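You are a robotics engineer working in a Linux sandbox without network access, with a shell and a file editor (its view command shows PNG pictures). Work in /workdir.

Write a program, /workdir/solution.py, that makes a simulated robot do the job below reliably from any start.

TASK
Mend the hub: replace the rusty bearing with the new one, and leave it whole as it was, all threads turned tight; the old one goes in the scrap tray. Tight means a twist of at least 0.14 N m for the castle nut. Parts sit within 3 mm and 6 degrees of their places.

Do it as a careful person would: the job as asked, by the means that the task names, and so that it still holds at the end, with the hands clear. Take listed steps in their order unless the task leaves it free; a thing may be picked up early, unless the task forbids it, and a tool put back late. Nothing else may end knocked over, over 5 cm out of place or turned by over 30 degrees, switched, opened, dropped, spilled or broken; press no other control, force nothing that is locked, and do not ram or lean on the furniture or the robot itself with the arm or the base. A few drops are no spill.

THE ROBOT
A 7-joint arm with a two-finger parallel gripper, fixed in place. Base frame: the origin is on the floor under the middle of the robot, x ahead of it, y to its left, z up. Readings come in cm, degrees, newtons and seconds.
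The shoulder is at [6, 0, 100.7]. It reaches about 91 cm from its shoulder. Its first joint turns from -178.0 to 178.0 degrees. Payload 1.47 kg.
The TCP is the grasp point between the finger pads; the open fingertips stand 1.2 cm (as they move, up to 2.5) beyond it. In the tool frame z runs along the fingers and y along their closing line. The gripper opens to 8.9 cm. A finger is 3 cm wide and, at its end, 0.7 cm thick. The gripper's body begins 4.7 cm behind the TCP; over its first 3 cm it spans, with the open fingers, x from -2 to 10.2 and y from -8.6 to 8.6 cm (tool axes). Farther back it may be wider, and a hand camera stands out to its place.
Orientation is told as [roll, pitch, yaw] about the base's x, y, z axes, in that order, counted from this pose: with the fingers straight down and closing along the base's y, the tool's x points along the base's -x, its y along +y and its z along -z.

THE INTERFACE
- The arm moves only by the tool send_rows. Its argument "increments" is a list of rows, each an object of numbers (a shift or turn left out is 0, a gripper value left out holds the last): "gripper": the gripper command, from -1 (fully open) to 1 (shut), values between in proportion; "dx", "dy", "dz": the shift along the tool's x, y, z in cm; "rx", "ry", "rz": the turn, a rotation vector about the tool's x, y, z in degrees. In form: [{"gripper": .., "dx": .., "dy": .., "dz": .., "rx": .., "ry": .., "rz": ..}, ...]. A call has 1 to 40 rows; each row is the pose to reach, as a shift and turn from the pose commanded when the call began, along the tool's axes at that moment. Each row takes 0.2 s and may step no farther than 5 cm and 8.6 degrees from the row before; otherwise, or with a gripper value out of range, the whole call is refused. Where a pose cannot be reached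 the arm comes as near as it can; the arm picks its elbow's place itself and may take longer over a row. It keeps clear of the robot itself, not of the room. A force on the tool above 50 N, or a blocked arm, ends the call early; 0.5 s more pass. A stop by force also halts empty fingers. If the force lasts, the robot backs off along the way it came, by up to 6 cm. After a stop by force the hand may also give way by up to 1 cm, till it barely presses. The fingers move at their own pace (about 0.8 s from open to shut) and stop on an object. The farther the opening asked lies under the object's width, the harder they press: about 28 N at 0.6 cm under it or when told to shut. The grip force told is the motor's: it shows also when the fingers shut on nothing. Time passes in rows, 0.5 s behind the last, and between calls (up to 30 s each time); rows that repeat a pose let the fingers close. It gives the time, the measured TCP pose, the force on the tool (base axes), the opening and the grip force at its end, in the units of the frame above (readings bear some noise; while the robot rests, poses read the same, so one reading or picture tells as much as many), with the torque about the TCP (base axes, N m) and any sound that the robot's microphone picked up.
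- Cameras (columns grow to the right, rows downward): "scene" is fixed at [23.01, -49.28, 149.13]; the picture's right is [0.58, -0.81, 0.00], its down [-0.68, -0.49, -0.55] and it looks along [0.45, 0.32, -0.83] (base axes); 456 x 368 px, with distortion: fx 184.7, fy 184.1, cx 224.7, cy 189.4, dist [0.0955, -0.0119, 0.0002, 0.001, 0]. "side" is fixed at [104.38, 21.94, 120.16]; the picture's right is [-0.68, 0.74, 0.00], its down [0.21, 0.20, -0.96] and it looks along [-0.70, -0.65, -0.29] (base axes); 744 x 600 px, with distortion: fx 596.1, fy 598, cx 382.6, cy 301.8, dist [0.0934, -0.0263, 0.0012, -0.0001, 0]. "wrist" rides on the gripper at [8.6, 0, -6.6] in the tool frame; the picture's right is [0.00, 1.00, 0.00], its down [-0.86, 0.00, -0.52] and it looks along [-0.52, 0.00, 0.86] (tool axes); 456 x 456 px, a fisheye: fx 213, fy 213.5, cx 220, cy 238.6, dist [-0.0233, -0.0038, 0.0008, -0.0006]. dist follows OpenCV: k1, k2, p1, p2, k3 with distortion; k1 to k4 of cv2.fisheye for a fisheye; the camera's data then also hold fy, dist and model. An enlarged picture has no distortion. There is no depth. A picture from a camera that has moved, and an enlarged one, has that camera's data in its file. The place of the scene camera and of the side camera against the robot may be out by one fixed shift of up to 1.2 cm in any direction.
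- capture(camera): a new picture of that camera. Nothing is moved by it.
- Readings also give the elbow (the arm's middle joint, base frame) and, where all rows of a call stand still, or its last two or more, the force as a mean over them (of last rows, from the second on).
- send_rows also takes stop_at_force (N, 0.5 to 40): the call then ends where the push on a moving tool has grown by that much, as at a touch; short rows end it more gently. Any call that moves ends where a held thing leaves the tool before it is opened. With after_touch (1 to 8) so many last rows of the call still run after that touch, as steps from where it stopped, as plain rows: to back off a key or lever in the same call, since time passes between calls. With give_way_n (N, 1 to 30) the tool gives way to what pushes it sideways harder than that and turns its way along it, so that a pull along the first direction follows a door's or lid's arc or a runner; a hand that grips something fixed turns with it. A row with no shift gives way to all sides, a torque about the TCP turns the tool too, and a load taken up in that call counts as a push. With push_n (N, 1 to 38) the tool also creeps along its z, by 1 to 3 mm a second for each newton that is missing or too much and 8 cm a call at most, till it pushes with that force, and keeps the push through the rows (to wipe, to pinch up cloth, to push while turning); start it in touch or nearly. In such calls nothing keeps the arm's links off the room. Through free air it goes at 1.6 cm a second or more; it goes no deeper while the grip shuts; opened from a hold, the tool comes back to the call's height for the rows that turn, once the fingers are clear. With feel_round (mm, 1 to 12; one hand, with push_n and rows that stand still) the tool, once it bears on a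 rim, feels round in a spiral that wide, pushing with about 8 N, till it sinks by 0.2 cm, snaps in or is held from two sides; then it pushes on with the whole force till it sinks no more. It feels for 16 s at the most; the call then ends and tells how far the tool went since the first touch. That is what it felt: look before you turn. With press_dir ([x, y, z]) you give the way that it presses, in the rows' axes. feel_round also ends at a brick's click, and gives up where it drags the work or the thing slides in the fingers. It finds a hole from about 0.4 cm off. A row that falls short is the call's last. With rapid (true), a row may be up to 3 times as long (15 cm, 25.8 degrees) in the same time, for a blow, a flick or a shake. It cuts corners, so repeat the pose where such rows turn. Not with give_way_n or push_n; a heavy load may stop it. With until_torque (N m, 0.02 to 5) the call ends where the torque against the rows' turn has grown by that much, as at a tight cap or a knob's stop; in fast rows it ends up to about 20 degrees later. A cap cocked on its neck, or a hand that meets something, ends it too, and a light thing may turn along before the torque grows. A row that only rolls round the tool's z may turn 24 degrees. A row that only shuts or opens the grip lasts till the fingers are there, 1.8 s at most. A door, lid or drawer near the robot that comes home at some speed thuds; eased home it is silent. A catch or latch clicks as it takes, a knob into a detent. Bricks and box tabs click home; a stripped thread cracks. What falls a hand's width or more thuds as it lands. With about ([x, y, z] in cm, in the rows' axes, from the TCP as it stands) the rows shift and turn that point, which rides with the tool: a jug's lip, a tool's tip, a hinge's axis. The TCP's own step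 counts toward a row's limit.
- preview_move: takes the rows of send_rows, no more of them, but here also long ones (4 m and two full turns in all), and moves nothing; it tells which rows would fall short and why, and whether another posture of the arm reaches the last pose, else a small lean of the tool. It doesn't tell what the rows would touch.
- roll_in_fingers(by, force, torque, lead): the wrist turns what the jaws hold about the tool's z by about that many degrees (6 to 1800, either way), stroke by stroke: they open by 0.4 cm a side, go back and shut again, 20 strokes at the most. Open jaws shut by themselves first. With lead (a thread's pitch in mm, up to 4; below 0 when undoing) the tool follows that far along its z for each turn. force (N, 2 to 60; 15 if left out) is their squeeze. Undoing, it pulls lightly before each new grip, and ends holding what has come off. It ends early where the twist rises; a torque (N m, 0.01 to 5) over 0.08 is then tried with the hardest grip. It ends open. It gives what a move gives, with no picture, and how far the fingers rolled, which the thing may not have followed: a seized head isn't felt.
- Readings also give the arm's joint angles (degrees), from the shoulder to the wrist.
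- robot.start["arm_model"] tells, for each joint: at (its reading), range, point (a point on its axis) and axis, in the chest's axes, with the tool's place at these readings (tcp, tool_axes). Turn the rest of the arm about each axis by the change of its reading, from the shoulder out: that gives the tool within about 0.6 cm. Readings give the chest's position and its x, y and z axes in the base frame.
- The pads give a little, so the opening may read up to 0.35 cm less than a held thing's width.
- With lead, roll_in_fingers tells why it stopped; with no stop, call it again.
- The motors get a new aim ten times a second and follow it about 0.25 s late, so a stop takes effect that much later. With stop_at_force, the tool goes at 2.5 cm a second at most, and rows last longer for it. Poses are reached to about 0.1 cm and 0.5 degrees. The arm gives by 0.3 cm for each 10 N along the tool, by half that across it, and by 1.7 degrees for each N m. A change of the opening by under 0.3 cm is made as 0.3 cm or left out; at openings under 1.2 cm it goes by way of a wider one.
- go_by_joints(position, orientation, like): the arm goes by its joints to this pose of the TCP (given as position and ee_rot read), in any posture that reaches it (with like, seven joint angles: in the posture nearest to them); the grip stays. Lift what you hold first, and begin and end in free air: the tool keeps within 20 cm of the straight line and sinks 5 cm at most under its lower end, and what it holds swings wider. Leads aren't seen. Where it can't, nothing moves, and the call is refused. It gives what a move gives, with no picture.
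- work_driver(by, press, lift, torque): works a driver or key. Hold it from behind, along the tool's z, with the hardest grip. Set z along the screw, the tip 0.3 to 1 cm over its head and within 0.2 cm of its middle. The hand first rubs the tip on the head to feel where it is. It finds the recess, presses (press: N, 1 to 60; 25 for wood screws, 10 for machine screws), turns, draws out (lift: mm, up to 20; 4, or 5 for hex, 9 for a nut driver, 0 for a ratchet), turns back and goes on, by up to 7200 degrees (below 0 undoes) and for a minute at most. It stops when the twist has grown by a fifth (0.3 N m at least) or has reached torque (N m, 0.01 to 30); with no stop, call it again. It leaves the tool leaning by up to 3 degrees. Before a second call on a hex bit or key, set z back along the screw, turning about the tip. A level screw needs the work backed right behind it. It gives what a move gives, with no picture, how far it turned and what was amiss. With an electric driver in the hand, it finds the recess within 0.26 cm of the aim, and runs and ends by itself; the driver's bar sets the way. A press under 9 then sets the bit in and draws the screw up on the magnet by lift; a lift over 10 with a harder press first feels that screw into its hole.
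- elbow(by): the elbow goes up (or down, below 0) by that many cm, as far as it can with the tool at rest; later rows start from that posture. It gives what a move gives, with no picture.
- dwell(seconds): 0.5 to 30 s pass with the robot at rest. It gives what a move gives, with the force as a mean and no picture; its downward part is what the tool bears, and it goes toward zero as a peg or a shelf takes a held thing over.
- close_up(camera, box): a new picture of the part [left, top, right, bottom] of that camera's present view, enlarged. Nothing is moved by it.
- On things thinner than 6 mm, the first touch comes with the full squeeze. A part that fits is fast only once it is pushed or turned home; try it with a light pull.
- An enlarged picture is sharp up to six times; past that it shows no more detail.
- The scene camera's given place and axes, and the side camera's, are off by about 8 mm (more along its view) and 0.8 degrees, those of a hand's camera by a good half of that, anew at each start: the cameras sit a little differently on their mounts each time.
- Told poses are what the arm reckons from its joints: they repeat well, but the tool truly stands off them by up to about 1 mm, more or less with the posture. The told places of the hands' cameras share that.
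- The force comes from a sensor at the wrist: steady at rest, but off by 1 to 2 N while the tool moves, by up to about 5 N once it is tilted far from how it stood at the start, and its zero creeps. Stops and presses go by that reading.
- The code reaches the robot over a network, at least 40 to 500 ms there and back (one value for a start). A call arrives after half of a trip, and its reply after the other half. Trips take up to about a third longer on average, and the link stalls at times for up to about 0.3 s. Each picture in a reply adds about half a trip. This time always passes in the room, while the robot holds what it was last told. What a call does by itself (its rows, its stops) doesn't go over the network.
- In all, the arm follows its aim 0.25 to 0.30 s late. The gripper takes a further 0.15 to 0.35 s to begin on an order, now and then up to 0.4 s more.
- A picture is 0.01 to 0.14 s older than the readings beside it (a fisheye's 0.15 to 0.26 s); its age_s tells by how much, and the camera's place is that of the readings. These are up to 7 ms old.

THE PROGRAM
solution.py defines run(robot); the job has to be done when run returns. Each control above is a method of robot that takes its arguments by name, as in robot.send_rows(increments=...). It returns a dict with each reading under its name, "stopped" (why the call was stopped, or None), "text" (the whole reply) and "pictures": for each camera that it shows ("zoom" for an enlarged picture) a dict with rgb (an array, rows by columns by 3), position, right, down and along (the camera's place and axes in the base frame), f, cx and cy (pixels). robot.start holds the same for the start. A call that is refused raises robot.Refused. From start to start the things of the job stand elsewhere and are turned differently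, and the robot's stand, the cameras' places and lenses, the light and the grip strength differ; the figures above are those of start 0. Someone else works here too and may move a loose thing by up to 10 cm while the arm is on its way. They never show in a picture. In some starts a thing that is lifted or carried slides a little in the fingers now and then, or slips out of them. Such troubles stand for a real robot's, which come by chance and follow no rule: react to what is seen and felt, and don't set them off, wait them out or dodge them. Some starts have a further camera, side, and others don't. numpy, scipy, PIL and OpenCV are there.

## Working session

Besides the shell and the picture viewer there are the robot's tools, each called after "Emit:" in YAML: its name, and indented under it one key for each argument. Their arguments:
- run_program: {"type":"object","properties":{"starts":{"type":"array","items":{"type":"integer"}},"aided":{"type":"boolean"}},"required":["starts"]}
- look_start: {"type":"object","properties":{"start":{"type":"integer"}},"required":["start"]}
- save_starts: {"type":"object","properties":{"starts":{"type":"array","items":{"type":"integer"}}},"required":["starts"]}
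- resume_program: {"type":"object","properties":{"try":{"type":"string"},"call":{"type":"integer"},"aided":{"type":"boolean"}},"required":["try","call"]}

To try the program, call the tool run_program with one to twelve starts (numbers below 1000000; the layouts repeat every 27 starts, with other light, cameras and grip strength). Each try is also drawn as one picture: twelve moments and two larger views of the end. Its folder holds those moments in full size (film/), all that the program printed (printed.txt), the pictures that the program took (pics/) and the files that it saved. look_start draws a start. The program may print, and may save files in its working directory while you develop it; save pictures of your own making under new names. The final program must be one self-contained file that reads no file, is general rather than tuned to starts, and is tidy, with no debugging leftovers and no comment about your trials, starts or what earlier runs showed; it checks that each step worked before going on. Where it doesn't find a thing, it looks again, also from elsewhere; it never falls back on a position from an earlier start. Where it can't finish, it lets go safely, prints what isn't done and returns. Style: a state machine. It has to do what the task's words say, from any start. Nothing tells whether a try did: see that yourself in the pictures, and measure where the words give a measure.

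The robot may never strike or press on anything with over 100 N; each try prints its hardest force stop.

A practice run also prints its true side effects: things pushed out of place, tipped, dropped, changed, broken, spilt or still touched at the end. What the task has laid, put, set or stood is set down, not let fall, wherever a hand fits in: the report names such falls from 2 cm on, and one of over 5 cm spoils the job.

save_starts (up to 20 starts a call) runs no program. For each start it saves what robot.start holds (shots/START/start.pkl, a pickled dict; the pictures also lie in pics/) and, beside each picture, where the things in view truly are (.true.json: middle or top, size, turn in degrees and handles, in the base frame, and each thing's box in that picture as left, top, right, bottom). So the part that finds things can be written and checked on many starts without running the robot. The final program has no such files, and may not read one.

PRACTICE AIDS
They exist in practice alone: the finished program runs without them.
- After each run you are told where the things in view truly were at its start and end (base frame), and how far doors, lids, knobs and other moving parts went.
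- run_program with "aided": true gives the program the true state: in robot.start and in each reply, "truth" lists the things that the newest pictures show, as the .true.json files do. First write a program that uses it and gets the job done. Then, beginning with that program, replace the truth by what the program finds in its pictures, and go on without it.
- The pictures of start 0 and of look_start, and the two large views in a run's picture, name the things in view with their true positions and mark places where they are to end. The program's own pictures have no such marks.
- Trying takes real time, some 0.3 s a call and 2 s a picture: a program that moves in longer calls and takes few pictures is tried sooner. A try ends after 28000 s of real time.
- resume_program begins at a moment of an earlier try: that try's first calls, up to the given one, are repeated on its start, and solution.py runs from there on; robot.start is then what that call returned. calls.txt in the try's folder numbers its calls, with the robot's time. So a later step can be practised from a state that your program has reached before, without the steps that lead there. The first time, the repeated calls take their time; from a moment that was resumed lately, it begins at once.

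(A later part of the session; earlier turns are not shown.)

Emit:
run_program:
  starts: [1,2,3,4,5,6]
  aided: true

```text
start 1: the program ran to its end; ended at 376 s after 140 calls; force stops 0; side effects: none; picture: runs/017_start1/film.png
truly, at the start (base frame, cm): new bearing middle [47.9, 24.8, 74.8], turned -8.0 degrees; flanged hub body middle [63.0, 25.0, 80.6], turned -90.0 degrees; dust cap middle [63.0, 25.0, 85.5], turned -90.0 degrees; scrap top [59.1, 4.2, 74.4], turned -163.0 degrees; copper head gasket middle [41.0, 49.0, 74.1], turned -80.0 degrees
truly, at the end (base frame, cm): new bearing middle [47.5, 25.0, 74.8], turned 1.0 degrees; flanged hub body middle [63.1, 24.9, 80.6], turned -89.0 degrees; outer bearing middle [63.0, 25.0, 84.0], turned -89.0 degrees; castle nut middle [53.7, 25.9, 74.8], turned -20.0 degrees; dust cap middle [31.9, 37.9, 76.2], turned -90.0 degrees; scrap top [59.1, 4.2, 74.4], turned -163.0 degrees; copper head gasket middle [41.0, 49.0, 74.1], turned -80.0 degrees; finned cylinder middle [37.0, 15.0, 77.3], turned 0.0 degrees; scrap tray middle [59.1, 4.2, 75.5], turned -163.0 degrees
0, 25.0, 85.0] -89.0 0 [84.9, 85.2]
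   T toothed lock washer [63.0, 25.0, 85.3] -89.0 0 [85.2, 85.4]
EV slide hub down [-0.05  0.04 14.88  0.    0.  ] t 248.5 w 0.0
   T flanged hub body [63.1, 24.9, 80.6] -89.0 0 [77.4, 83.9]
   T outer bearing [63.0, 25.0, 84.0] -89.0 0 [83.2, 84.9]
   T spindle washer [63.0, 25.0, 85.0] -89.0 0 [84.9, 85.2]
   T toothed lock washer [63.0, 25.0, 85.3] -89.0 0 [85.2, 85.4]
   unseen old
   unseen old
   unseen old
   unseen old
heading -80.0 -2.1338231109856975
new w 4.4
   T new bearing [47.5, 25.0, 74.8] 1.0 0 [74.0, 75.6]
EV slide hub lift [ 0.3   0.1  -4.77  0.42  0.  ] t 315.1 w 0.0
   T flanged hub body [63.1, 24.9, 80.6] -89.0 0 [77.4, 83.9]
   T outer bearing [63.0, 25.0, 84.0] -89.0 0 [83.2, 84.9]
   T spindle washer [63.0, 25.0, 85.0] -89.0 0 [84.9, 85.2]
   T toothed lock washer [63.0, 25.0, 85.3] -89.0 0 [85.2, 85.4]
EV slide hub over [-0.03  0.18 -0.13  0.02  0.  ] t 316.3 w 0.0
   T flanged hub body [63.1, 24.9, 80.6] -89.0 0 [77.4, 83.9]
   T outer bearing [63.0, 25.0, 84.0] -89.0 0 [83.2, 84.9]
   T spindle washer [63.0, 25.0, 85.0] -89.0 0 [84.9, 85.2]
   T toothed lock washer [63.0, 25.0, 85.3] -89.0 0 [85.2, 85.4]
EV slide hub down [ 0.03  0.02  2.92 -0.02  0.  ] t 321.9 w 0.0
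   T flanged hub body [63.1, 24.9, 80.6] -89.0 0 [77.4, 83.9]
   T outer bearing [63.0, 25.0, 84.0] -89.0 0 [83.2, 84.9]
   T spindle washer [63.0, 25.0, 85.0] -89.0 0 [84.9, 85.2]
   T toothed lock washer [63.0, 25.0, 85.3] -89.0 0 [85.2, 85.4]
   T flanged hub body [63.1, 24.9, 80.6] -89.0 0 [77.4, 83.9]
   T outer bearing [63.0, 25.0, 84.0] -89.0 0 [83.2, 84.9]
   T spindle washer [63.0, 25.0, 85.0] -89.0 0 [84.9, 85.2]
   T toothed lock washer [63.0, 25.0, 85.3] -89.0 0 [85.2, 85.4]
EV slide nut lift [-0.    0.01 -0.36  0.    0.  ] t 335.6 w 0.0
EV slide nut down [-0.02 -0.04  3.15  0.    0.  ] t 342.4 w 0.0
t: 344.9 | p [49.1,26.32,88.16] | r [-5.9,4.8,75.7] | F [0.3,0.8,0.3] | mF [0.48,0.83,0.29] | T [-0.12,0.05,-0.04] | w 0.0 | ff 21.8 | fingers rolled: 0.0 | strokes: 0 | stopped: the jaws are shut,and hold nothing
   T castle nut [53.7, 25.9, 74.8] -20.0 0 [74.0, 75.6]
EV slide cap lift [-0.03  0.06 -4.11  0.    0.  ] t 358.4 w 0.0
EV slide cap over [0.64 0.65 0.07 0.49 0.  ] t 359.6 w 0.0
EV slide cap down [ 0.22 -0.04  6.29  0.9   0.  ] t 367.1 w 0.0
t: 372.3 | p [32.73,37.36,83.78] | r [-3.1,5.5,102.1] | F [0.5,1.3,0.7] | T [-0.2,0.09,-0.04] | w 0.0 | ff 22.8 
   T dust cap [31.9, 37.9, 76.2] -90.0 0 [74.0, 78.4]
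DONE

start 2: the program ran to its end; ended at 234 s after 31 calls; force stops 0; side effects: none; picture: runs/017_start2/film.png
truly, at the start (base frame, cm): new bearing middle [56.4, -12.6, 74.8], turned 94.0 degrees; flanged hub body middle [63.0, 5.0, 80.6], turned -90.0 degrees; dust cap middle [63.0, 5.0, 85.5], turned -90.0 degrees; scrap top [68.1, -23.1, 74.4], turned -99.0 degrees; finned cylinder middle [37.0, -5.0, 77.3], turned 0.0 degrees; copper head gasket middle [41.0, 29.0, 74.1], turned -80.0 degrees
truly, at the end (base frame, cm): new bearing middle [56.4, -12.6, 74.8], turned 94.0 degrees; flanged hub body middle [62.9, 4.9, 80.6], turned -90.0 degrees; outer bearing middle [63.0, 5.0, 84.0], turned -90.0 degrees; spindle washer middle [63.0, 5.0, 85.0], turned -90.0 degrees; toothed lock washer middle [63.0, 5.0, 85.3], turned -90.0 degrees; castle nut middle [51.1, 3.8, 75.2], turned -147.0 degrees; dust cap middle [32.1, 18.0, 76.2], turned -90.0 degrees; scrap top [68.1, -23.1, 74.4], turned -99.0 degrees; finned cylinder middle [37.0, -5.0, 77.3], turned 0.0 degrees; copper head gasket middle [41.0, 29.0, 74.1], turned -80.0 degrees; scrap tray middle [68.1, -23.1, 75.5], turned -99.0 degrees; leaflet middle [91.7, 9.3, 87.3], turned -91.0 degrees
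t: 223.3 | p [62.97,4.9,89.8] | r [1.0,-0.4,-10.0] | F [0.0,0.5,-0.3] | T [-0.08,0.01,0.0] | w 2.4 | ff 27.7 | fingers rolled: -720.0 | strokes: 5 | stopped: it has come off its thread and is still held
EV SLIP nut over lifted 1.7 t: 227.2 | p [53.81,5.85,91.54] | r [1.1,-0.1,-60.2] | F [-0.2,0.7,0.2] | T [-0.12,-0.01,-0.01] | w 0.0 | ff 20.9 | stopped in row 8: the held thing left the tool; the commanded pose is now the measured one
   T castle nut [51.1, 3.8, 75.2] -147.0 90 [73.4, 77.0]
ENDED BY SLIP

start 3: the program ran to its end; ended at 433 s after 136 calls; force stops 0; side effects: none; picture: runs/017_start3/film.png
truly, at the start (base frame, cm): new bearing middle [45.3, -53.9, 74.8], turned 53.0 degrees; flanged hub body middle [58.7, -44.5, 80.6], turned -135.0 degrees; dust cap middle [58.7, -44.5, 85.5], turned -135.0 degrees; scrap top [33.1, -60.2, 74.4], turned -139.0 degrees; finned cylinder middle [33.2, -33.3, 77.3], turned -45.0 degrees
truly, at the end (base frame, cm): new bearing middle [58.7, -44.5, 78.2], turned 67.0 degrees; flanged hub body middle [52.0, -30.7, 77.2], turned -135.0 degrees; outer bearing middle [52.0, -30.8, 80.6], turned -136.0 degrees; spindle washer middle [52.5, -30.5, 81.6], turned -134.0 degrees; toothed lock washer middle [52.5, -30.5, 81.9], turned -134.0 degrees; castle nut middle [49.9, -33.9, 77.4], turned 56.0 degrees; dust cap middle [60.2, -18.0, 76.8], turned -24.0 degrees; rusty bearing middle [33.3, -60.2, 75.2], turned -137.0 degrees; scrap top [33.1, -60.2, 74.4], turned -139.0 degrees; finned cylinder middle [33.2, -33.3, 77.3], turned -45.0 degrees; copper head gasket middle [60.1, -12.0, 74.1], turned -125.0 degrees; leaflet middle [75.9, -56.0, 87.3], turned -135.0 degrees; scrap tray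 middle [33.1, -60.2, 75.5], turned -139.0 degrees
t: 225.4 | p [58.58,-44.62,89.72] | r [-0.1,-1.0,-55.1] | F [0.2,-0.5,0.0] | T [0.08,0.05,0.0] | w 2.41 | ff 27.3 | fingers rolled: -720.0 | strokes: 5 | stopped: it has come off its thread and is still held
EV slide nut over [ 0.09 -0.26 -0.05 -0.4   0.  ] t 232.7 w 2.41
heading -5.0 -2.95
new w 4.4
   T new bearing [58.7, -44.5, 78.2] 67.0 0 [77.4, 79.0]
   T flanged hub body [52.0, -30.7, 77.2] -135.0 0 [74.0, 80.5]
   T outer bearing [52.0, -30.8, 80.6] -136.0 0 [79.8, 81.5]
   T spindle washer [52.0, -30.8, 81.6] -136.0 0 [81.5, 81.8]
   T toothed lock washer [52.0, -30.8, 81.9] -136.0 0 [81.8, 82.0]
t: 396.9 | p [50.09,-34.12,87.81] | r [0.5,-0.1,-44.9] | F [-0.1,-0.7,0.7] | mF [-0.01,-0.8,0.71] | T [0.11,0.01,0.01] | w 0.0 | ff 22.6 | fingers rolled: 0.0 | strokes: 0 | stopped: the grip shut on nothing
   T castle nut [49.9, -33.9, 77.4] 53.0 90 [76.2, 78.6]
t: 429.2 | p [52.72,-29.87,85.07] | r [0.7,0.6,134.8] | F [-3.4,2.0,20.6] | T [-0.12,0.43,-0.03] | w 5.51 | ff 27.5 
   T dust cap [60.7, -18.3, 76.8] -14.0 93 [73.6, 80.0]
DONE

start 4: the program ran to its end; ended at 344 s after 139 calls; force stops 0; side effects: none; picture: runs/017_start4/film.png
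truly, at the start (base frame, cm): new bearing middle [35.8, -45.8, 74.8], turned 92.0 degrees; flanged hub body middle [62.2, -33.9, 80.6], turned -135.0 degrees; dust cap middle [62.2, -33.9, 85.5], turned -135.0 degrees; scrap top [49.2, -53.6, 74.4], turned -132.0 degrees; finned cylinder middle [36.8, -22.6, 77.3], turned -45.0 degrees
truly, at the end (base frame, cm): new bearing middle [35.8, -45.8, 74.8], turned 92.0 degrees; flanged hub body middle [62.3, -34.1, 80.6], turned -133.0 degrees; outer bearing middle [62.3, -34.0, 84.0], turned -133.0 degrees; spindle washer middle [62.3, -34.0, 85.0], turned -133.0 degrees; toothed lock washer middle [62.3, -34.0, 85.3], turned -133.0 degrees; castle nut middle [56.5, -27.0, 74.8], turned -81.0 degrees; dust cap middle [49.6, -2.8, 76.2], turned -135.0 degrees; scrap top [49.2, -53.6, 74.4], turned -132.0 degrees; copper head gasket middle [63.7, -1.4, 74.1], turned -125.0 degrees; finned cylinder middle [36.8, -22.6, 77.3], turned -45.0 degrees
aring [62.3, -34.0, 84.0] -133.0 0 [83.2, 84.9]
   T spindle washer [62.3, -34.0, 85.0] -133.0 0 [84.9, 85.2]
   T toothed lock washer [62.3, -34.0, 85.3] -133.0 0 [85.2, 85.4]
   unseen old
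   unseen old
   unseen old
   unseen old
heading 0.0 -3.0
new w 0.0
EV slide new lift [-0.   -0.09 -1.05  0.    0.  ] t 268.9 w 0.0
EV slide new down [-1.000e-02  3.000e-02  1.192e+01  0.000e+00  0.000e+00] t 278.1 w 0.0
   T new bearing [35.8, -45.8, 74.8] 92.0 0 [74.0, 75.6]
EV slide hub lift [ 0.29  0.17 -1.99  0.42  0.  ] t 288.9 w 0.0
   T flanged hub body [62.3, -34.1, 80.6] -133.0 0 [77.4, 83.9]
   T outer bearing [62.3, -34.0, 84.0] -133.0 0 [83.2, 84.9]
   T spindle washer [62.3, -34.0, 85.0] -133.0 0 [84.9, 85.2]
   T toothed lock washer [62.3, -34.0, 85.3] -133.0 0 [85.2, 85.4]
EV slide hub over [ 0.15  0.32 -0.09  0.49  0.  ] t 289.8 w 0.0
   T flanged hub body [62.3, -34.1, 80.6] -133.0 0 [77.4, 83.9]
   T outer bearing [62.3, -34.0, 84.0] -133.0 0 [83.2, 84.9]
   T spindle washer [62.3, -34.0, 85.0] -133.0 0 [84.9, 85.2]
   T toothed lock washer [62.3, -34.0, 85.3] -133.0 0 [85.2, 85.4]
EV slide hub down [0.1  0.03 0.71 0.11 0.  ] t 297.1 w 0.0
   T flanged hub body [62.3, -34.1, 80.6] -133.0 0 [77.4, 83.9]
   T outer bearing [62.3, -34.0, 84.0] -133.0 0 [83.2, 84.9]
   T spindle washer [62.3, -34.0, 85.0] -133.0 0 [84.9, 85.2]
   T toothed lock washer [62.3, -34.0, 85.3] -133.0 0 [85.2, 85.4]
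   T flanged hub body [62.3, -34.1, 80.6] -133.0 0 [77.4, 83.9]
   T outer bearing [62.3, -34.0, 84.0] -133.0 0 [83.2, 84.9]
   T spindle washer [62.3, -34.0, 85.0] -133.0 0 [84.9, 85.2]
   T toothed lock washer [62.3, -34.0, 85.3] -133.0 0 [85.2, 85.4]
EV slide nut lift [ 0.01  0.01 -0.33  0.01  0.  ] t 309.1 w 0.0
EV slide nut over [0.18 0.19 0.14 0.59 0.  ] t 310.1 w 0.0
EV slide nut down [-0.01 -0.01  2.97  0.    0.  ] t 314.9 w 0.0
t: 317.2 | p [52.38,-22.12,88.24] | r [-7.0,4.4,17.9] | F [0.3,-0.4,0.0] | mF [0.08,-0.54,-0.01] | T [0.06,0.03,0.0] | w 0.0 | ff 21.3 | fingers rolled: 0.0 | strokes: 0 | stopped: the jaws are shut,and hold nothing
   T castle nut [56.5, -27.0, 74.8] -81.0 0 [74.0, 75.6]
EV slide cap lift [-0.01 -0.06 -3.48  0.    0.  ] t 329.1 w 0.0
EV slide cap over [ 0.26  0.56  0.02 -0.08  0.  ] t 329.9 w 0.0
EV slide cap down [ 0.1  -0.17  5.03  1.08  0.  ] t 336.2 w 0.0
t: 341.3 | p [49.55,-3.43,84.78] | r [-4.3,5.2,45.0] | F [-0.1,-0.4,0.0] | T [0.06,-0.02,0.01] | w 0.0 | ff 22.4 
   T dust cap [49.6, -2.8, 76.2] -135.0 0 [74.0, 78.4]
DONE

start 5: the program ran to its end; ended at 364 s after 139 calls; force stops 0; side effects: none; picture: runs/017_start5/film.png
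truly, at the start (base frame, cm): new bearing middle [55.9, -35.7, 74.8], turned -148.0 degrees; flanged hub body middle [65.8, -30.4, 80.6], turned -135.0 degrees; dust cap middle [65.8, -30.4, 85.5], turned -135.0 degrees; scrap top [44.4, -42.9, 74.4], turned -145.0 degrees; scrap tray middle [44.4, -42.9, 75.5], turned -145.0 degrees; finned cylinder middle [40.3, -19.1, 77.3], turned -45.0 degrees
truly, at the end (base frame, cm): new bearing middle [55.9, -35.7, 74.8], turned -148.0 degrees; flanged hub body middle [65.8, -30.5, 80.6], turned -137.0 degrees; outer bearing middle [65.8, -30.4, 84.0], turned -137.0 degrees; spindle washer middle [65.8, -30.5, 85.0], turned -137.0 degrees; toothed lock washer middle [65.8, -30.5, 85.3], turned -137.0 degrees; castle nut middle [61.2, -23.9, 74.8], turned -81.0 degrees; dust cap middle [50.5, 7.7, 76.2], turned -131.0 degrees; scrap top [44.4, -42.9, 74.4], turned -145.0 degrees; copper head gasket middle [67.2, 2.2, 74.1], turned -125.0 degrees; finned cylinder middle [40.3, -19.1, 77.3], turned -45.0 degrees
.1    0.  ] t 237.5 w 0.0
   T flanged hub body [65.8, -30.5, 80.6] -137.0 0 [77.4, 83.9]
   T outer bearing [65.8, -30.4, 84.0] -137.0 0 [83.2, 84.9]
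   T spindle washer [65.8, -30.5, 85.0] -137.0 0 [84.9, 85.2]
   T toothed lock washer [65.8, -30.5, 85.3] -137.0 0 [85.2, 85.4]
EV slide hub down [-5.000e-02 -8.000e-02  1.492e+01 -1.000e-02  0.000e+00] t 244.5 w 0.0
   T flanged hub body [65.8, -30.5, 80.6] -137.0 0 [77.4, 83.9]
   T outer bearing [65.8, -30.4, 84.0] -137.0 0 [83.2, 84.9]
   T spindle washer [65.8, -30.5, 85.0] -137.0 0 [84.9, 85.2]
   T toothed lock washer [65.8, -30.5, 85.3] -137.0 0 [85.2, 85.4]
   unseen old
   unseen old
   unseen old
   unseen old
heading -10.0 -1.6333743888445675
new w 0.0
EV slide new lift [ 0.01  0.03 -1.23  0.    0.  ] t 280.5 w 0.0
EV slide new down [-0.03  0.05 11.9  -0.02  0.  ] t 290.8 w 0.0
   T new bearing [55.9, -35.7, 74.8] -148.0 0 [74.0, 75.6]
EV slide hub lift [ 0.2   0.18 -1.04  0.56  0.  ] t 303.4 w 0.0
   T flanged hub body [65.8, -30.5, 80.6] -137.0 0 [77.4, 83.9]
   T outer bearing [65.8, -30.4, 84.0] -137.0 0 [83.2, 84.9]
   T spindle washer [65.8, -30.5, 85.0] -137.0 0 [84.9, 85.2]
   T toothed lock washer [65.8, -30.5, 85.3] -137.0 0 [85.2, 85.4]
EV slide hub down [0.28 0.2  0.35 0.5  0.  ] t 309.3 w 0.0
   T flanged hub body [65.8, -30.5, 80.6] -137.0 0 [77.4, 83.9]
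   T outer bearing [65.8, -30.4, 84.0] -137.0 0 [83.2, 84.9]
   T spindle washer [65.8, -30.5, 85.0] -137.0 0 [84.9, 85.2]
   T toothed lock washer [65.8, -30.5, 85.3] -137.0 0 [85.2, 85.4]
   T flanged hub body [65.8, -30.5, 80.6] -137.0 0 [77.4, 83.9]
   T outer bearing [65.8, -30.4, 84.0] -137.0 0 [83.2, 84.9]
   T spindle washer [65.8, -30.5, 85.0] -137.0 0 [84.9, 85.2]
   T toothed lock washer [65.8, -30.5, 85.3] -137.0 0 [85.2, 85.4]
EV slide nut lift [ 0.03 -0.01 -0.35  0.    0.  ] t 323.3 w 0.0
EV slide nut down [-0.05  0.04  3.21  0.    0.  ] t 330.4 w 0.0
t: 333.0 | p [57.17,-19.21,88.16] | r [-9.4,2.7,20.8] | F [-0.1,0.4,0.2] | mF [-0.13,0.41,0.22] | T [-0.08,-0.03,-0.01] | w 0.0 | ff 22.3 | fingers rolled: 0.0 | strokes: 0 | stopped: the jaws are shut,and hold nothing
   T castle nut [61.2, -23.9, 74.8] -81.0 0 [74.0, 75.6]
EV slide cap lift [-0.02 -0.02 -3.75  0.    0.  ] t 346.9 w 0.0
EV slide cap down [ 0.07 -0.06  6.18 -0.01  0.  ] t 354.9 w 0.0
t: 360.2 | p [53.18,0.55,83.8] | r [-6.9,4.0,48.3] | F [-0.2,0.2,0.1] | T [-0.03,-0.04,-0.01] | w 0.0 | ff 21.8 
   T dust cap [50.5, 7.7, 76.2] -131.0 0 [74.0, 78.4]
DONE

start 6: the program ran to its end; ended at 348 s after 140 calls; force stops 0; side effects: none; picture: runs/017_start6/film.png
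truly, at the start (base frame, cm): new bearing middle [65.6, 17.2, 74.8], turned -65.0 degrees; flanged hub body middle [63.0, 30.0, 80.6], turned -90.0 degrees; dust cap middle [63.0, 30.0, 85.5], turned -90.0 degrees; scrap top [58.9, 5.8, 74.4], turned 85.0 degrees
truly, at the end (base frame, cm): new bearing middle [65.6, 17.2, 74.8], turned -65.0 degrees; flanged hub body middle [63.1, 29.9, 80.6], turned -89.0 degrees; castle nut middle [53.5, 30.8, 74.8], turned -21.0 degrees; dust cap middle [32.0, 43.1, 76.2], turned -90.0 degrees; scrap top [58.9, 5.8, 74.4], turned 85.0 degrees; copper head gasket middle [41.0, 54.0, 74.1], turned -80.0 degrees; finned cylinder middle [37.0, 20.0, 77.3], turned 0.0 degrees
 hub body [63.1, 29.9, 80.6] -89.0 0 [77.4, 83.9]
   T outer bearing [63.0, 30.0, 84.0] -90.0 0 [83.2, 84.9]
   T spindle washer [63.0, 30.0, 85.0] -90.0 0 [84.9, 85.2]
   T toothed lock washer [63.0, 30.0, 85.3] -90.0 0 [85.2, 85.4]
EV slide hub down [1.000e-02 1.400e-01 1.482e+01 0.000e+00 0.000e+00] t 240.0 w 0.0
   T flanged hub body [63.1, 29.9, 80.6] -89.0 0 [77.4, 83.9]
   T outer bearing [63.0, 30.0, 84.0] -90.0 0 [83.2, 84.9]
   T spindle washer [63.0, 30.0, 85.0] -90.0 0 [84.9, 85.2]
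   T toothed lock washer [63.0, 30.0, 85.3] -90.0 0 [85.2, 85.4]
   unseen old
   unseen old
   unseen old
   unseen old
heading -20.0 0.36958934028691887
new w 0.0
EV slide new lift [-0.    0.01 -0.84  0.    0.  ] t 270.2 w 0.0
EV slide new down [-6.000e-02  1.000e-02  1.184e+01  0.000e+00  0.000e+00] t 279.8 w 0.0
   T new bearing [65.6, 17.2, 74.8] -65.0 0 [74.0, 75.6]
EV slide hub lift [ 0.04 -0.06 -2.26  0.28  0.  ] t 291.1 w 0.0
   T flanged hub body [63.1, 29.9, 80.6] -89.0 0 [77.4, 83.9]
   T outer bearing [63.0, 30.0, 84.0] -90.0 0 [83.2, 84.9]
   T spindle washer [63.0, 30.0, 85.0] -90.0 0 [84.9, 85.2]
   T toothed lock washer [63.0, 30.0, 85.3] -90.0 0 [85.2, 85.4]
EV slide hub down [0.1  0.03 0.66 0.51 0.  ] t 299.6 w 0.0
   T flanged hub body [63.1, 29.9, 80.6] -89.0 0 [77.4, 83.9]
   T outer bearing [63.0, 30.0, 84.0] -90.0 0 [83.2, 84.9]
   T spindle washer [63.0, 30.0, 85.0] -90.0 0 [84.9, 85.2]
   T toothed lock washer [63.0, 30.0, 85.3] -90.0 0 [85.2, 85.4]
   T flanged hub body [63.1, 29.9, 80.6] -89.0 0 [77.4, 83.9]
   T outer bearing [63.0, 30.0, 84.0] -90.0 0 [83.2, 84.9]
   T spindle washer [63.0, 30.0, 85.0] -90.0 0 [84.9, 85.2]
   T toothed lock washer [63.0, 30.0, 85.3] -90.0 0 [85.2, 85.4]
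EV slide nut lift [ 0.03 -0.03 -0.34  0.    0.  ] t 312.2 w 0.0
EV slide nut over [0.05 0.22 0.08 0.49 0.  ] t 313.1 w 0.0
EV slide nut down [ 0.07 -0.01  3.    0.01  0.  ] t 318.3 w 0.0
t: 320.6 | p [48.24,31.18,88.2] | r [-5.6,4.6,78.2] | F [-0.3,0.2,-0.4] | mF [-0.36,0.29,-0.37] | T [-0.05,-0.04,0.02] | w 0.0 | ff 22.2 | fingers rolled: 0.0 | strokes: 0 | stopped: the jaws are shut,and hold nothing
   T castle nut [53.5, 30.8, 74.8] -21.0 0 [74.0, 75.6]
EV slide cap lift [ 0.03 -0.01 -3.52  0.    0.  ] t 332.2 w 0.0
EV slide cap down [ 0.   -0.08  6.09  0.    0.  ] t 339.5 w 0.0
t: 344.7 | p [31.89,42.88,83.86] | r [-3.7,4.7,103.1] | F [-0.6,0.2,-0.3] | T [-0.04,-0.08,0.03] | w 0.0 | ff 22.4 
   T dust cap [32.0, 43.1, 76.2] -90.0 0 [74.0, 78.4]
DONE
```

```bash
cd /workdir; ls; ls dev runs | head -80; cat dev/lib1.py; cat solution.py | sed -n '/^class Job/,$p'
```

```text
dev
pics
runs
shots
solution.py
start0
dev:
cam.py
lib0.py
lib1.py
mont.py

runs:
003_start8
004_start8
005_start8
006_start8
007_start8
008_start8
009_start8
010_start8
011_start8
012_start8
013_start0
014_start0
015_start0
016_start0
017_start1
017_start2
017_start3
017_start4
017_start5
017_start6
import math, re, pickle
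import numpy as np
import cv2
from scipy.spatial.transform import Rotation as Rot

R0 = np.diag([-1.0, 1.0, -1.0])
UP = np.array([0, 0, 1.0])
def rot_of(ee): return Rot.from_euler('xyz', ee, degrees=True).as_matrix() @ R0
def ee_of(R): return Rot.from_matrix(R @ R0.T).as_euler('xyz', degrees=True)
def hd(a): return np.array([math.cos(math.radians(a)), math.sin(math.radians(a)), 0])
def att(a, t=0.0):
    h = hd(a); s, c = math.sin(math.radians(t)), math.cos(math.radians(t))
    z = -c * UP + s * h; x = c * h + s * UP
    return np.column_stack([x, np.cross(z, x), z])
def G(w): return float(np.clip(1 - 2 * w / 8.9, -1, 1))
def ext(w): return float(np.interp(w, [0,2,3,4,5,6,7,8.9], [2.45,2.5,2.47,2.40,2.27,2.08,1.84,1.2]))
def txt(r):
    t = r['text'].replace('\n', ' | ')
    t = re.sub(r'\| chest position[^|]*\| chest axes[^|]*', '', t)
    t = re.sub(r'\| (elbow|joints allow|joint angles)[^|]*', '', t)
    t = t.replace("the force on the tool changed by as much as was asked; the commanded pose now lies on the row's line, as far along as the tool got", 'TOUCH')
    for a, b in (('position:', 'p'), ('ee_rot:', 'r'), ('wrist_force:', 'F'), ('wrist_torque:', 'T'), ('grip_width:', 'w'), ('finger_force:', 'ff'), ('mean force:', 'mF'), (', ', ',')): t = t.replace(a, b)
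    return t
class Slip(Exception): pass
class Arm:
    def __init__(s, robot):
        s.robot = robot; s.last = robot.start; s.g = -1.0; s.sync(); s.ims = []; s.shots = []; s.verbose = True
    def sync(s):
        s.p = np.array(s.last['position'], float); s.R = rot_of(s.last['ee_rot'])
    def move(s, p=None, R=None, w=None, step=3.0, turn=7.0, hold=1, **kw):
        p = s.p if p is None else np.array(p, float)
        R = s.R if R is None else R
        if w is not None: s.g = G(w)
        while True:
            d = s.R.T @ (p - s.p)
            rv = Rot.from_matrix(s.R.T @ R).as_rotvec(degrees=True)
            n = max(1, math.ceil(np.linalg.norm(d) / step), math.ceil(np.linalg.norm(rv) / turn))
            m = min(n, 34)
            rows = []
            for i in list(range(1, m + 1)) + [m] * hold:
                a = i / n
                rows.append(dict(gripper=s.g, dx=d[0]*a, dy=d[1]*a, dz=d[2]*a, rx=rv[0]*a, ry=rv[1]*a, rz=rv[2]*a))
            s.last = s.robot.send_rows(increments=rows, **kw)
            if s.verbose: print('M', np.round(p, 2), kw or '', txt(s.last))
            if s.last['stopped'] or 'out of reach' in s.last['text']:
                s.sync()
                if 'left the tool' in s.last['text']: raise Slip()
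                return s.last
            s.p = s.p + s.R @ (d * m / n)
            s.R = s.R @ Rot.from_rotvec(rv * m / n, degrees=True).as_matrix()
            if m == n: return s.last
    def exact(s, p, R, **kw):
        s.move(p, R, **kw)
        e = np.array(p) - s.last['position']
        if np.linalg.norm(e) > 0.1:
            s.sync(); s.move(p, R)
        return s.last
    def grip(s, w): return s.move(w=w, hold=2)
    def zoom(s, pt, half=3.5, tag=''):
        R = rot_of(s.last['ee_rot']); p = np.array(s.last['position'])
        c = p + R @ np.array([8.6, 0, -6.6])
        d = R.T @ (np.array(pt) - c)
        x, y, z = d[1], d @ [-0.8552, 0, -0.5183], d @ [-0.5183, 0, 0.8552]
        th = math.atan2(math.hypot(x, y), z); ph = math.atan2(y, x)
        u, v = 224 + 213 * th * math.cos(ph), 232 + 213 * th * math.sin(ph)
        h = min(200, max(38, 213 * half / np.linalg.norm(d)))
        u = np.clip(u, h, 456 - h); v = np.clip(v, h, 456 - h)
        r = s.robot.close_up(camera='wrist', box=[int(u - h), int(v - h), int(u + h), int(v + h)])
        s.ims.append(r['pictures']['zoom']['rgb'])
        return r
    def sheet(s, name='s.png', n=4, sz=380):
        ims = [cv2.resize(i, (sz, sz), interpolation=cv2.INTER_AREA) for i in s.ims]
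        if not ims: return
        while len(ims) % n: ims.append(np.zeros_like(ims[0]))
        cv2.imwrite(name, np.vstack([np.hstack(ims[i:i + n]) for i in range(0, len(ims), n)])[:, :, ::-1])
def truth(r, *names):
    for t in r['truth']:
        if not names or any(n in t['name'] for n in names):
            print('   T', t['name'], t.get('centre', t.get('top')), t.get('yaw'), t.get('tilt'), t.get('foot_top_z'))
def T(r, name):
    for t in r['truth']:
        if t['name'] == name: return t
CAMS = {}
def zcam(a, cam, pt, half=8):
    if cam not in CAMS: CAMS[cam] = a.robot.capture(camera=cam)['pictures'][cam]
    P = CAMS[cam]
    d = np.array(pt) - P['position']
    x, y, z = d @ P['right'], d @ P['down'], d @ P['along']
    k = 1 + P['dist'][0] * (x*x + y*y) / z / z
    u, v = P['cx'] + P['f'] * x / z * k, P['cy'] + P['f'] * y / z * k
    h = P['f'] * half / z
    H, W = P['rgb'].shape[:2]
    u = np.clip(u, h, W - h); v = np.clip(v, h, H - h)
    r = a.robot.close_up(camera=cam, box=[int(u - h), int(v - h), int(u + h), int(v + h)])
    a.ims.append(r['pictures']['zoom']['rgb'])
    return r
def tcp_for(c, R, w):
    return np.array(c) - R @ np.array([-1.5, 0, ext(w)])
class Job:
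    def __init__(s, robot):
        s.robot = robot; s.a = Arm(robot); s.a.verbose = False; s.known = {}; s.held = None; s.log = []
        s.note(robot.start)
    def note(s, r):
        for t in r['truth']:
            o = s.known.get(t['name'])
            if o and 'centre' in t and t['name'] not in (NAMES.get(s.held), 'outer bearing', 'spindle washer', 'toothed lock washer') and np.linalg.norm(np.array(o['centre']) - t['centre']) > 0.8 and t['name'] != s.lastheld:
                print('EV moved', t['name'], o['centre'], t['centre'], o['yaw'], t['yaw'], 't', s.a.last['t'])
            s.known[t['name']] = t
    lastheld = None
    def look(s):
        r = s.robot.capture(camera='wrist'); s.note(r); return r
    def xy(s, k): return np.array(s.known[NAMES.get(k, k)]['centre'][:2] + [0.])
    def rel(s, tag):
        a = s.a; r = a.zoom(np.array(a.last['position']) + a.R @ [0, 0, 1.5], 4.5); s.note(r)
        t = T(r, NAMES[s.held])
        if t is None: print('   unseen', s.held); return
        R = rot_of(a.last['ee_rot'])
        d = np.array(t['centre']) - a.last['position']
        h = math.degrees(math.atan2(-R[0, 1], R[1, 1]))
        cur = np.array([*(Rot.from_euler('z', -h, degrees=True).apply(d)), (t['yaw'] - h + 180) % 360 - 180, t['tilt']])
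        if tag != 'grip' and (np.linalg.norm(cur[:3] - s.ref[:3]) > 0.22 or abs(cur[3] - s.ref[3]) > 2.5 or abs(cur[4] - s.ref[4]) > 2.5):
            print('EV slide', s.held, tag, np.round(cur - s.ref, 2), 't', a.last['t'], 'w', a.last['grip_width'])
            if s.held == 'hub': truth(r, 'hub', 'wash', 'outer')
        s.ref = cur
        return d
    def carry(s, k, top, to, R=None):
        a = s.a; s.held = k; s.lastheld = NAMES[k]
        s.rel('grip'); z0 = a.p[2]
        try:
            stage = 'lift'; a.move([a.p[0], a.p[1], top], step=1); s.rel('lift')
            stage = 'over'; a.move(to + top * UP, R, step=2); return s.rel('over')
        except Slip:
            s.slipped(stage, z0); raise
    def slipped(s, stage, z0):
        a = s.a
        print('EV SLIP', s.held, stage, 'lifted', round(a.last['position'][2] - z0, 1), txt(a.last))
        a.move(w=8.9, hold=3); a.move([a.p[0], a.p[1], 93]); s.robot.dwell(seconds=2); r = s.look(); a.ims.append(r['pictures']['wrist']['rgb'])
        truth(r, NAMES[s.held], *(['wash', 'outer'] if s.held == 'hub' else []))
    def lower(s, z, f, w):
        a = s.a
        try:
            a.move([a.p[0], a.p[1], z + 2], step=1.5 if f < 0 else 0.5, **({} if f < 0 else dict(stop_at_force=f + 2)))
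            if not a.last['stopped']: a.move([a.p[0], a.p[1], z - 1], step=0.2, stop_at_force=abs(f))
        except Slip:
            s.slipped('lower', z); raise
        s.rel('down')
        if w: a.grip(w); s.held = None

def run(robot):
    j = Job(robot)
    try: go(j, j.a, robot); print('DONE')
    except Slip: print('ENDED BY SLIP')
    finally: j.a.sheet(n=6, sz=260)
    print(''.join(l for l in [])) 

def go(j, a, robot):
    h = T(robot.start, 'flanged hub body'); H = np.array(h['centre'][:2] + [0.]); A = h['yaw'] + 90
    az = math.degrees(math.atan2(H[1], H[0] - 6))
    U, V = hd(A), hd(A + 90); R = att(A)
    a.last = robot.go_by_joints(position=list(H - 25 * U + 108 * UP), orientation=list(ee_of(att(A, 20))), like=[az, 0, 0, 100, 0, 60, 0]); a.sync()
    j.look()
    Pc, Pn, Ph = H - 31 * U + 13 * V, H - 31 * U + 3 * V, H - 18 * U + 6 * V
    a.move(H + 91.5 * UP, R, w=7.5); j.look()
    a.exact(H + 86.6 * UP, R, step=1); a.grip(0)
    j.carry('cap', 91.3, Pc); j.lower(77.3, -3, 7.5)
    a.move(Pc + 92 * UP); j.look(); a.move(H + 92 * UP, w=4); j.look()
    a.exact(H + 88.3 * UP, R, step=1)
    for k in range(5):
        a.last = r = robot.roll_in_fingers(by=-1800, force=30, torque=0.5, lead=-1.5); a.sync()
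        if 'stopped:' in r['text']: print(txt(r)); break
    a.g = 1
    j.carry('nut', 91.5, Pn, R); j.lower(76.8, -3, 4)
    a.move(Pn + 92 * UP); j.look(); a.move(H + 92 * UP, w=7); j.look()
    a.exact(H + 82.6 * UP, R, step=1); a.grip(0)
    j.carry('hub', 93.2, Ph); j.lower(79.3, -7, 7)
    a.move(Ph + 92 * UP); j.look()
    Rt = att(A, 52); p = tcp_for(H + 77.5*UP + 0.1*U, Rt, 4.6)
    a.move(p + 14*UP, Rt, w=6.5); j.look(); a.move(p + 3*UP, step=1); a.exact(p, Rt, step=0.5); a.grip(0)
    S = np.array(j.known['scrap']['top'][:2] + [0.])
    j.carry('old', p[2] + 11, S + (p - H) * [1, 1, 0]); j.lower(p[2] - 3, -3, 6)
    a.move(a.p + 14 * UP); a.move(H - 25 * U + 105 * UP, att(A, 20)); j.look()
    N = j.xy('new'); azn = math.degrees(math.atan2(N[1], N[0] - 6))
    obs = [(H - 26 * U - 10 * V, 7), (j.xy('hub'), 6), (H, 3), (S, 5)]
    def cost(b): return -min(3, min(np.linalg.norm(N - hd(b) * d + hd(b + 90) * y - c) - r for d, y in ((2, 5), (2, -5), (6, 7), (6, -7), (8, 0), (12, 4), (12, -4)) for c, r in obs)) + abs(b - azn) / 100
    b = min(azn + np.arange(-80, 81, 5), key=cost); print('heading', b - azn, cost(b))
    Rn = att(b, 52); p = tcp_for(N + 74.2*UP + 0.1*hd(b), Rn, 4.6)
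    a.move(p + 14*UP, Rn, w=6); j.look()
    N = j.xy('new'); p = tcp_for(N + 74.2*UP + 0.1*hd(b), Rn, 4.6)
    a.move(p + 14*UP); a.move(p + 7*UP, step=1); a.move(p, step=0.4, stop_at_force=3)
    if a.last['stopped']: print('blocked', txt(a.last)); return
    a.grip(0); print('new w', a.last['grip_width'])
    q = tcp_for(H + 77.6*UP + 0.1*U, Rt, 4.6)
    j.carry('new', q[2] + 11, q * [1, 1, 0], Rt); j.lower(q[2], 4, 6.5)
    a.move(q + 13 * UP, step=1); truth(j.look(), 'new')
    a.move(Ph + 92 * UP, R, w=7); j.look(); Ph = j.xy('hub')
    a.move(Ph + 92 * UP); a.exact(Ph + 79.3*UP, R, step=1); a.grip(0)
    j.carry('hub', 93.3, H); j.lower(82.7, 8, 7)
    a.move(H + 92 * UP); truth(j.look(), 'hub', 'wash', 'outer')
    a.move(Pn + 91 * UP, w=4); j.look(); Pn = j.xy('nut')
    a.move(Pn + 91 * UP); a.exact(Pn + 76.8*UP, R, step=1); a.grip(0)
    j.carry('nut', 91.3, H); j.lower(89.2, 3, 0)
    for k in range(5):
        a.last = r = robot.roll_in_fingers(by=1800, force=20, torque=0.25, lead=1.5); a.sync()
        if 'stopped:' in r['text']: print(txt(r)); break
    a.g = G(4); j.held = None
    a.move(a.p + 3 * UP); a.move(H + 92*UP, R); truth(j.look(), 'nut')
    a.move(Pc + 92*UP, w=7.5); j.look(); Pc = j.xy('cap')
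    a.move(Pc + 92*UP); a.exact(Pc + 77.4*UP, R, step=1); a.grip(0)
    j.carry('cap', 92, H); j.lower(86.8, 4, 0)
    a.move(a.p - 2 * UP, step=0.1, stop_at_force=25); print(txt(a.last))
    a.grip(7.5); a.move(H + 92*UP, R); truth(j.look(), 'cap')
```

```bash
cd /workdir; cut -c1-260 runs/017_start1/printed.txt | head -80; cat dev/cam.py dev/mont.py
```

```text
t: 215.7 | p [62.96,24.91,89.8] | r [-0.5,-0.5,19.8] | F [0.0,0.5,-0.1] | T [-0.07,0.01,-0.01] | w 2.4 | ff 28.0 | fingers rolled: -540.0 | strokes: 4 | stopped: it has come off its thread and is still held
EV slide hub lift [-0.   -0.02 -1.27  0.    0.  ] t 239.3 w 0.0
   T flanged hub body [63.1, 24.9, 80.6] -89.0 0 [77.4, 83.9]
   T outer bearing [63.0, 25.0, 84.0] -89.0 0 [83.2, 84.9]
   T spindle washer [63.0, 25.0, 85.0] -89.0 0 [84.9, 85.2]
   T toothed lock washer [63.0, 25.0, 85.3] -89.0 0 [85.2, 85.4]
EV slide hub over [ -1.33 -10.08   0.05   0.     0.  ] t 241.7 w 0.0
   T flanged hub body [63.1, 24.9, 80.6] -89.0 0 [77.4, 83.9]
   T outer bearing [63.0, 25.0, 84.0] -89.0 0 [83.2, 84.9]
   T spindle washer [63.0, 25.0, 85.0] -89.0 0 [84.9, 85.2]
   T toothed lock washer [63.0, 25.0, 85.3] -89.0 0 [85.2, 85.4]
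EV slide hub down [-0.05  0.04 14.88  0.    0.  ] t 248.5 w 0.0
   T flanged hub body [63.1, 24.9, 80.6] -89.0 0 [77.4, 83.9]
   T outer bearing [63.0, 25.0, 84.0] -89.0 0 [83.2, 84.9]
   T spindle washer [63.0, 25.0, 85.0] -89.0 0 [84.9, 85.2]
   T toothed lock washer [63.0, 25.0, 85.3] -89.0 0 [85.2, 85.4]
   unseen old
   unseen old
   unseen old
   unseen old
heading -80.0 -2.1338231109856975
new w 4.4
   T new bearing [47.5, 25.0, 74.8] 1.0 0 [74.0, 75.6]
EV slide hub lift [ 0.3   0.1  -4.77  0.42  0.  ] t 315.1 w 0.0
   T flanged hub body [63.1, 24.9, 80.6] -89.0 0 [77.4, 83.9]
   T outer bearing [63.0, 25.0, 84.0] -89.0 0 [83.2, 84.9]
   T spindle washer [63.0, 25.0, 85.0] -89.0 0 [84.9, 85.2]
   T toothed lock washer [63.0, 25.0, 85.3] -89.0 0 [85.2, 85.4]
EV slide hub over [-0.03  0.18 -0.13  0.02  0.  ] t 316.3 w 0.0
   T flanged hub body [63.1, 24.9, 80.6] -89.0 0 [77.4, 83.9]
   T outer bearing [63.0, 25.0, 84.0] -89.0 0 [83.2, 84.9]
   T spindle washer [63.0, 25.0, 85.0] -89.0 0 [84.9, 85.2]
   T toothed lock washer [63.0, 25.0, 85.3] -89.0 0 [85.2, 85.4]
EV slide hub down [ 0.03  0.02  2.92 -0.02  0.  ] t 321.9 w 0.0
   T flanged hub body [63.1, 24.9, 80.6] -89.0 0 [77.4, 83.9]
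   T outer bearing [63.0, 25.0, 84.0] -89.0 0 [83.2, 84.9]
   T spindle washer [63.0, 25.0, 85.0] -89.0 0 [84.9, 85.2]
   T toothed lock washer [63.0, 25.0, 85.3] -89.0 0 [85.2, 85.4]
   T flanged hub body [63.1, 24.9, 80.6] -89.0 0 [77.4, 83.9]
   T outer bearing [63.0, 25.0, 84.0] -89.0 0 [83.2, 84.9]
   T spindle washer [63.0, 25.0, 85.0] -89.0 0 [84.9, 85.2]
   T toothed lock washer [63.0, 25.0, 85.3] -89.0 0 [85.2, 85.4]
EV slide nut lift [-0.    0.01 -0.36  0.    0.  ] t 335.6 w 0.0
EV slide nut down [-0.02 -0.04  3.15  0.    0.  ] t 342.4 w 0.0
t: 344.9 | p [49.1,26.32,88.16] | r [-5.9,4.8,75.7] | F [0.3,0.8,0.3] | mF [0.48,0.83,0.29] | T [-0.12,0.05,-0.04] | w 0.0 | ff 21.8 | fingers rolled: 0.0 | strokes: 0 | stopped: the jaws are shut,and hold nothing
   T castle nut [53.7, 25.9, 74.8] -20.0 0 [74.0, 75.6]
EV slide cap lift [-0.03  0.06 -4.11  0.    0.  ] t 358.4 w 0.0
EV slide cap over [0.64 0.65 0.07 0.49 0.  ] t 359.6 w 0.0
EV slide cap down [ 0.22 -0.04  6.29  0.9   0.  ] t 367.1 w 0.0
t: 372.3 | p [32.73,37.36,83.78] | r [-3.1,5.5,102.1] | F [0.5,1.3,0.7] | T [-0.2,0.09,-0.04] | w 0.0 | ff 22.8 
   T dust cap [31.9, 37.9, 76.2] -90.0 0 [74.0, 78.4]
DONE

import json, numpy as np, cv2
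def load(path):
    P = json.load(open(path[:-4] + '.json'))
    P = {k: (np.array(v) if isinstance(v, list) else v) for k, v in P.items()}
    P['rgb'] = cv2.imread(path)[:, :, ::-1].copy()
    return P
def project(P, X):
    d = np.asarray(X, float) - P['position']
    x, y, z = d @ P['right'], d @ P['down'], d @ P['along']
    m = P.get('model')
    if m == 'fisheye':
        r = np.hypot(x, y) + 1e-9; th = np.arctan2(r, z); k = P['dist']
        s = th * (1 + k[0]*th**2 + k[1]*th**4 + k[2]*th**6 + k[3]*th**8) / r
        a, b = x * s, y * s
    else:
        a, b = x / z, y / z
        if m == 'radial':
            k = P['dist']; r2 = a*a + b*b; s = 1 + k[0]*r2 + k[1]*r2*r2 + k[4]*r2**3
            a, b = a*s + 2*k[2]*a*b + k[3]*(r2 + 2*a*a), b*s + k[2]*(r2 + 2*b*b) + 2*k[3]*a*b
    return np.stack([P['cx'] + P['f'] * a, P['cy'] + P.get('fy', P['f']) * b], -1)
import sys, cv2, numpy as np
out=sys.argv[1]; n=int(sys.argv[2]); sz=int(sys.argv[3])
ims=[]
for f in sys.argv[4:]:
    im=cv2.imread(f); s=sz/max(im.shape[:2]); im=cv2.resize(im,None,fx=s,fy=s,interpolation=cv2.INTER_AREA)
    c=np.zeros((sz,sz,3),np.uint8); c[:im.shape[0],:im.shape[1]]=im[:sz,:sz]
    cv2.putText(c,f.split('/')[-1][:-4],(4,14),0,0.45,(255,255,0),1); ims.append(c)
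while len(ims)%n: ims.append(np.zeros_like(ims[0]))
cv2.imwrite(out,np.vstack([np.hstack(ims[i:i+n]) for i in range(0,len(ims),n)]))
```

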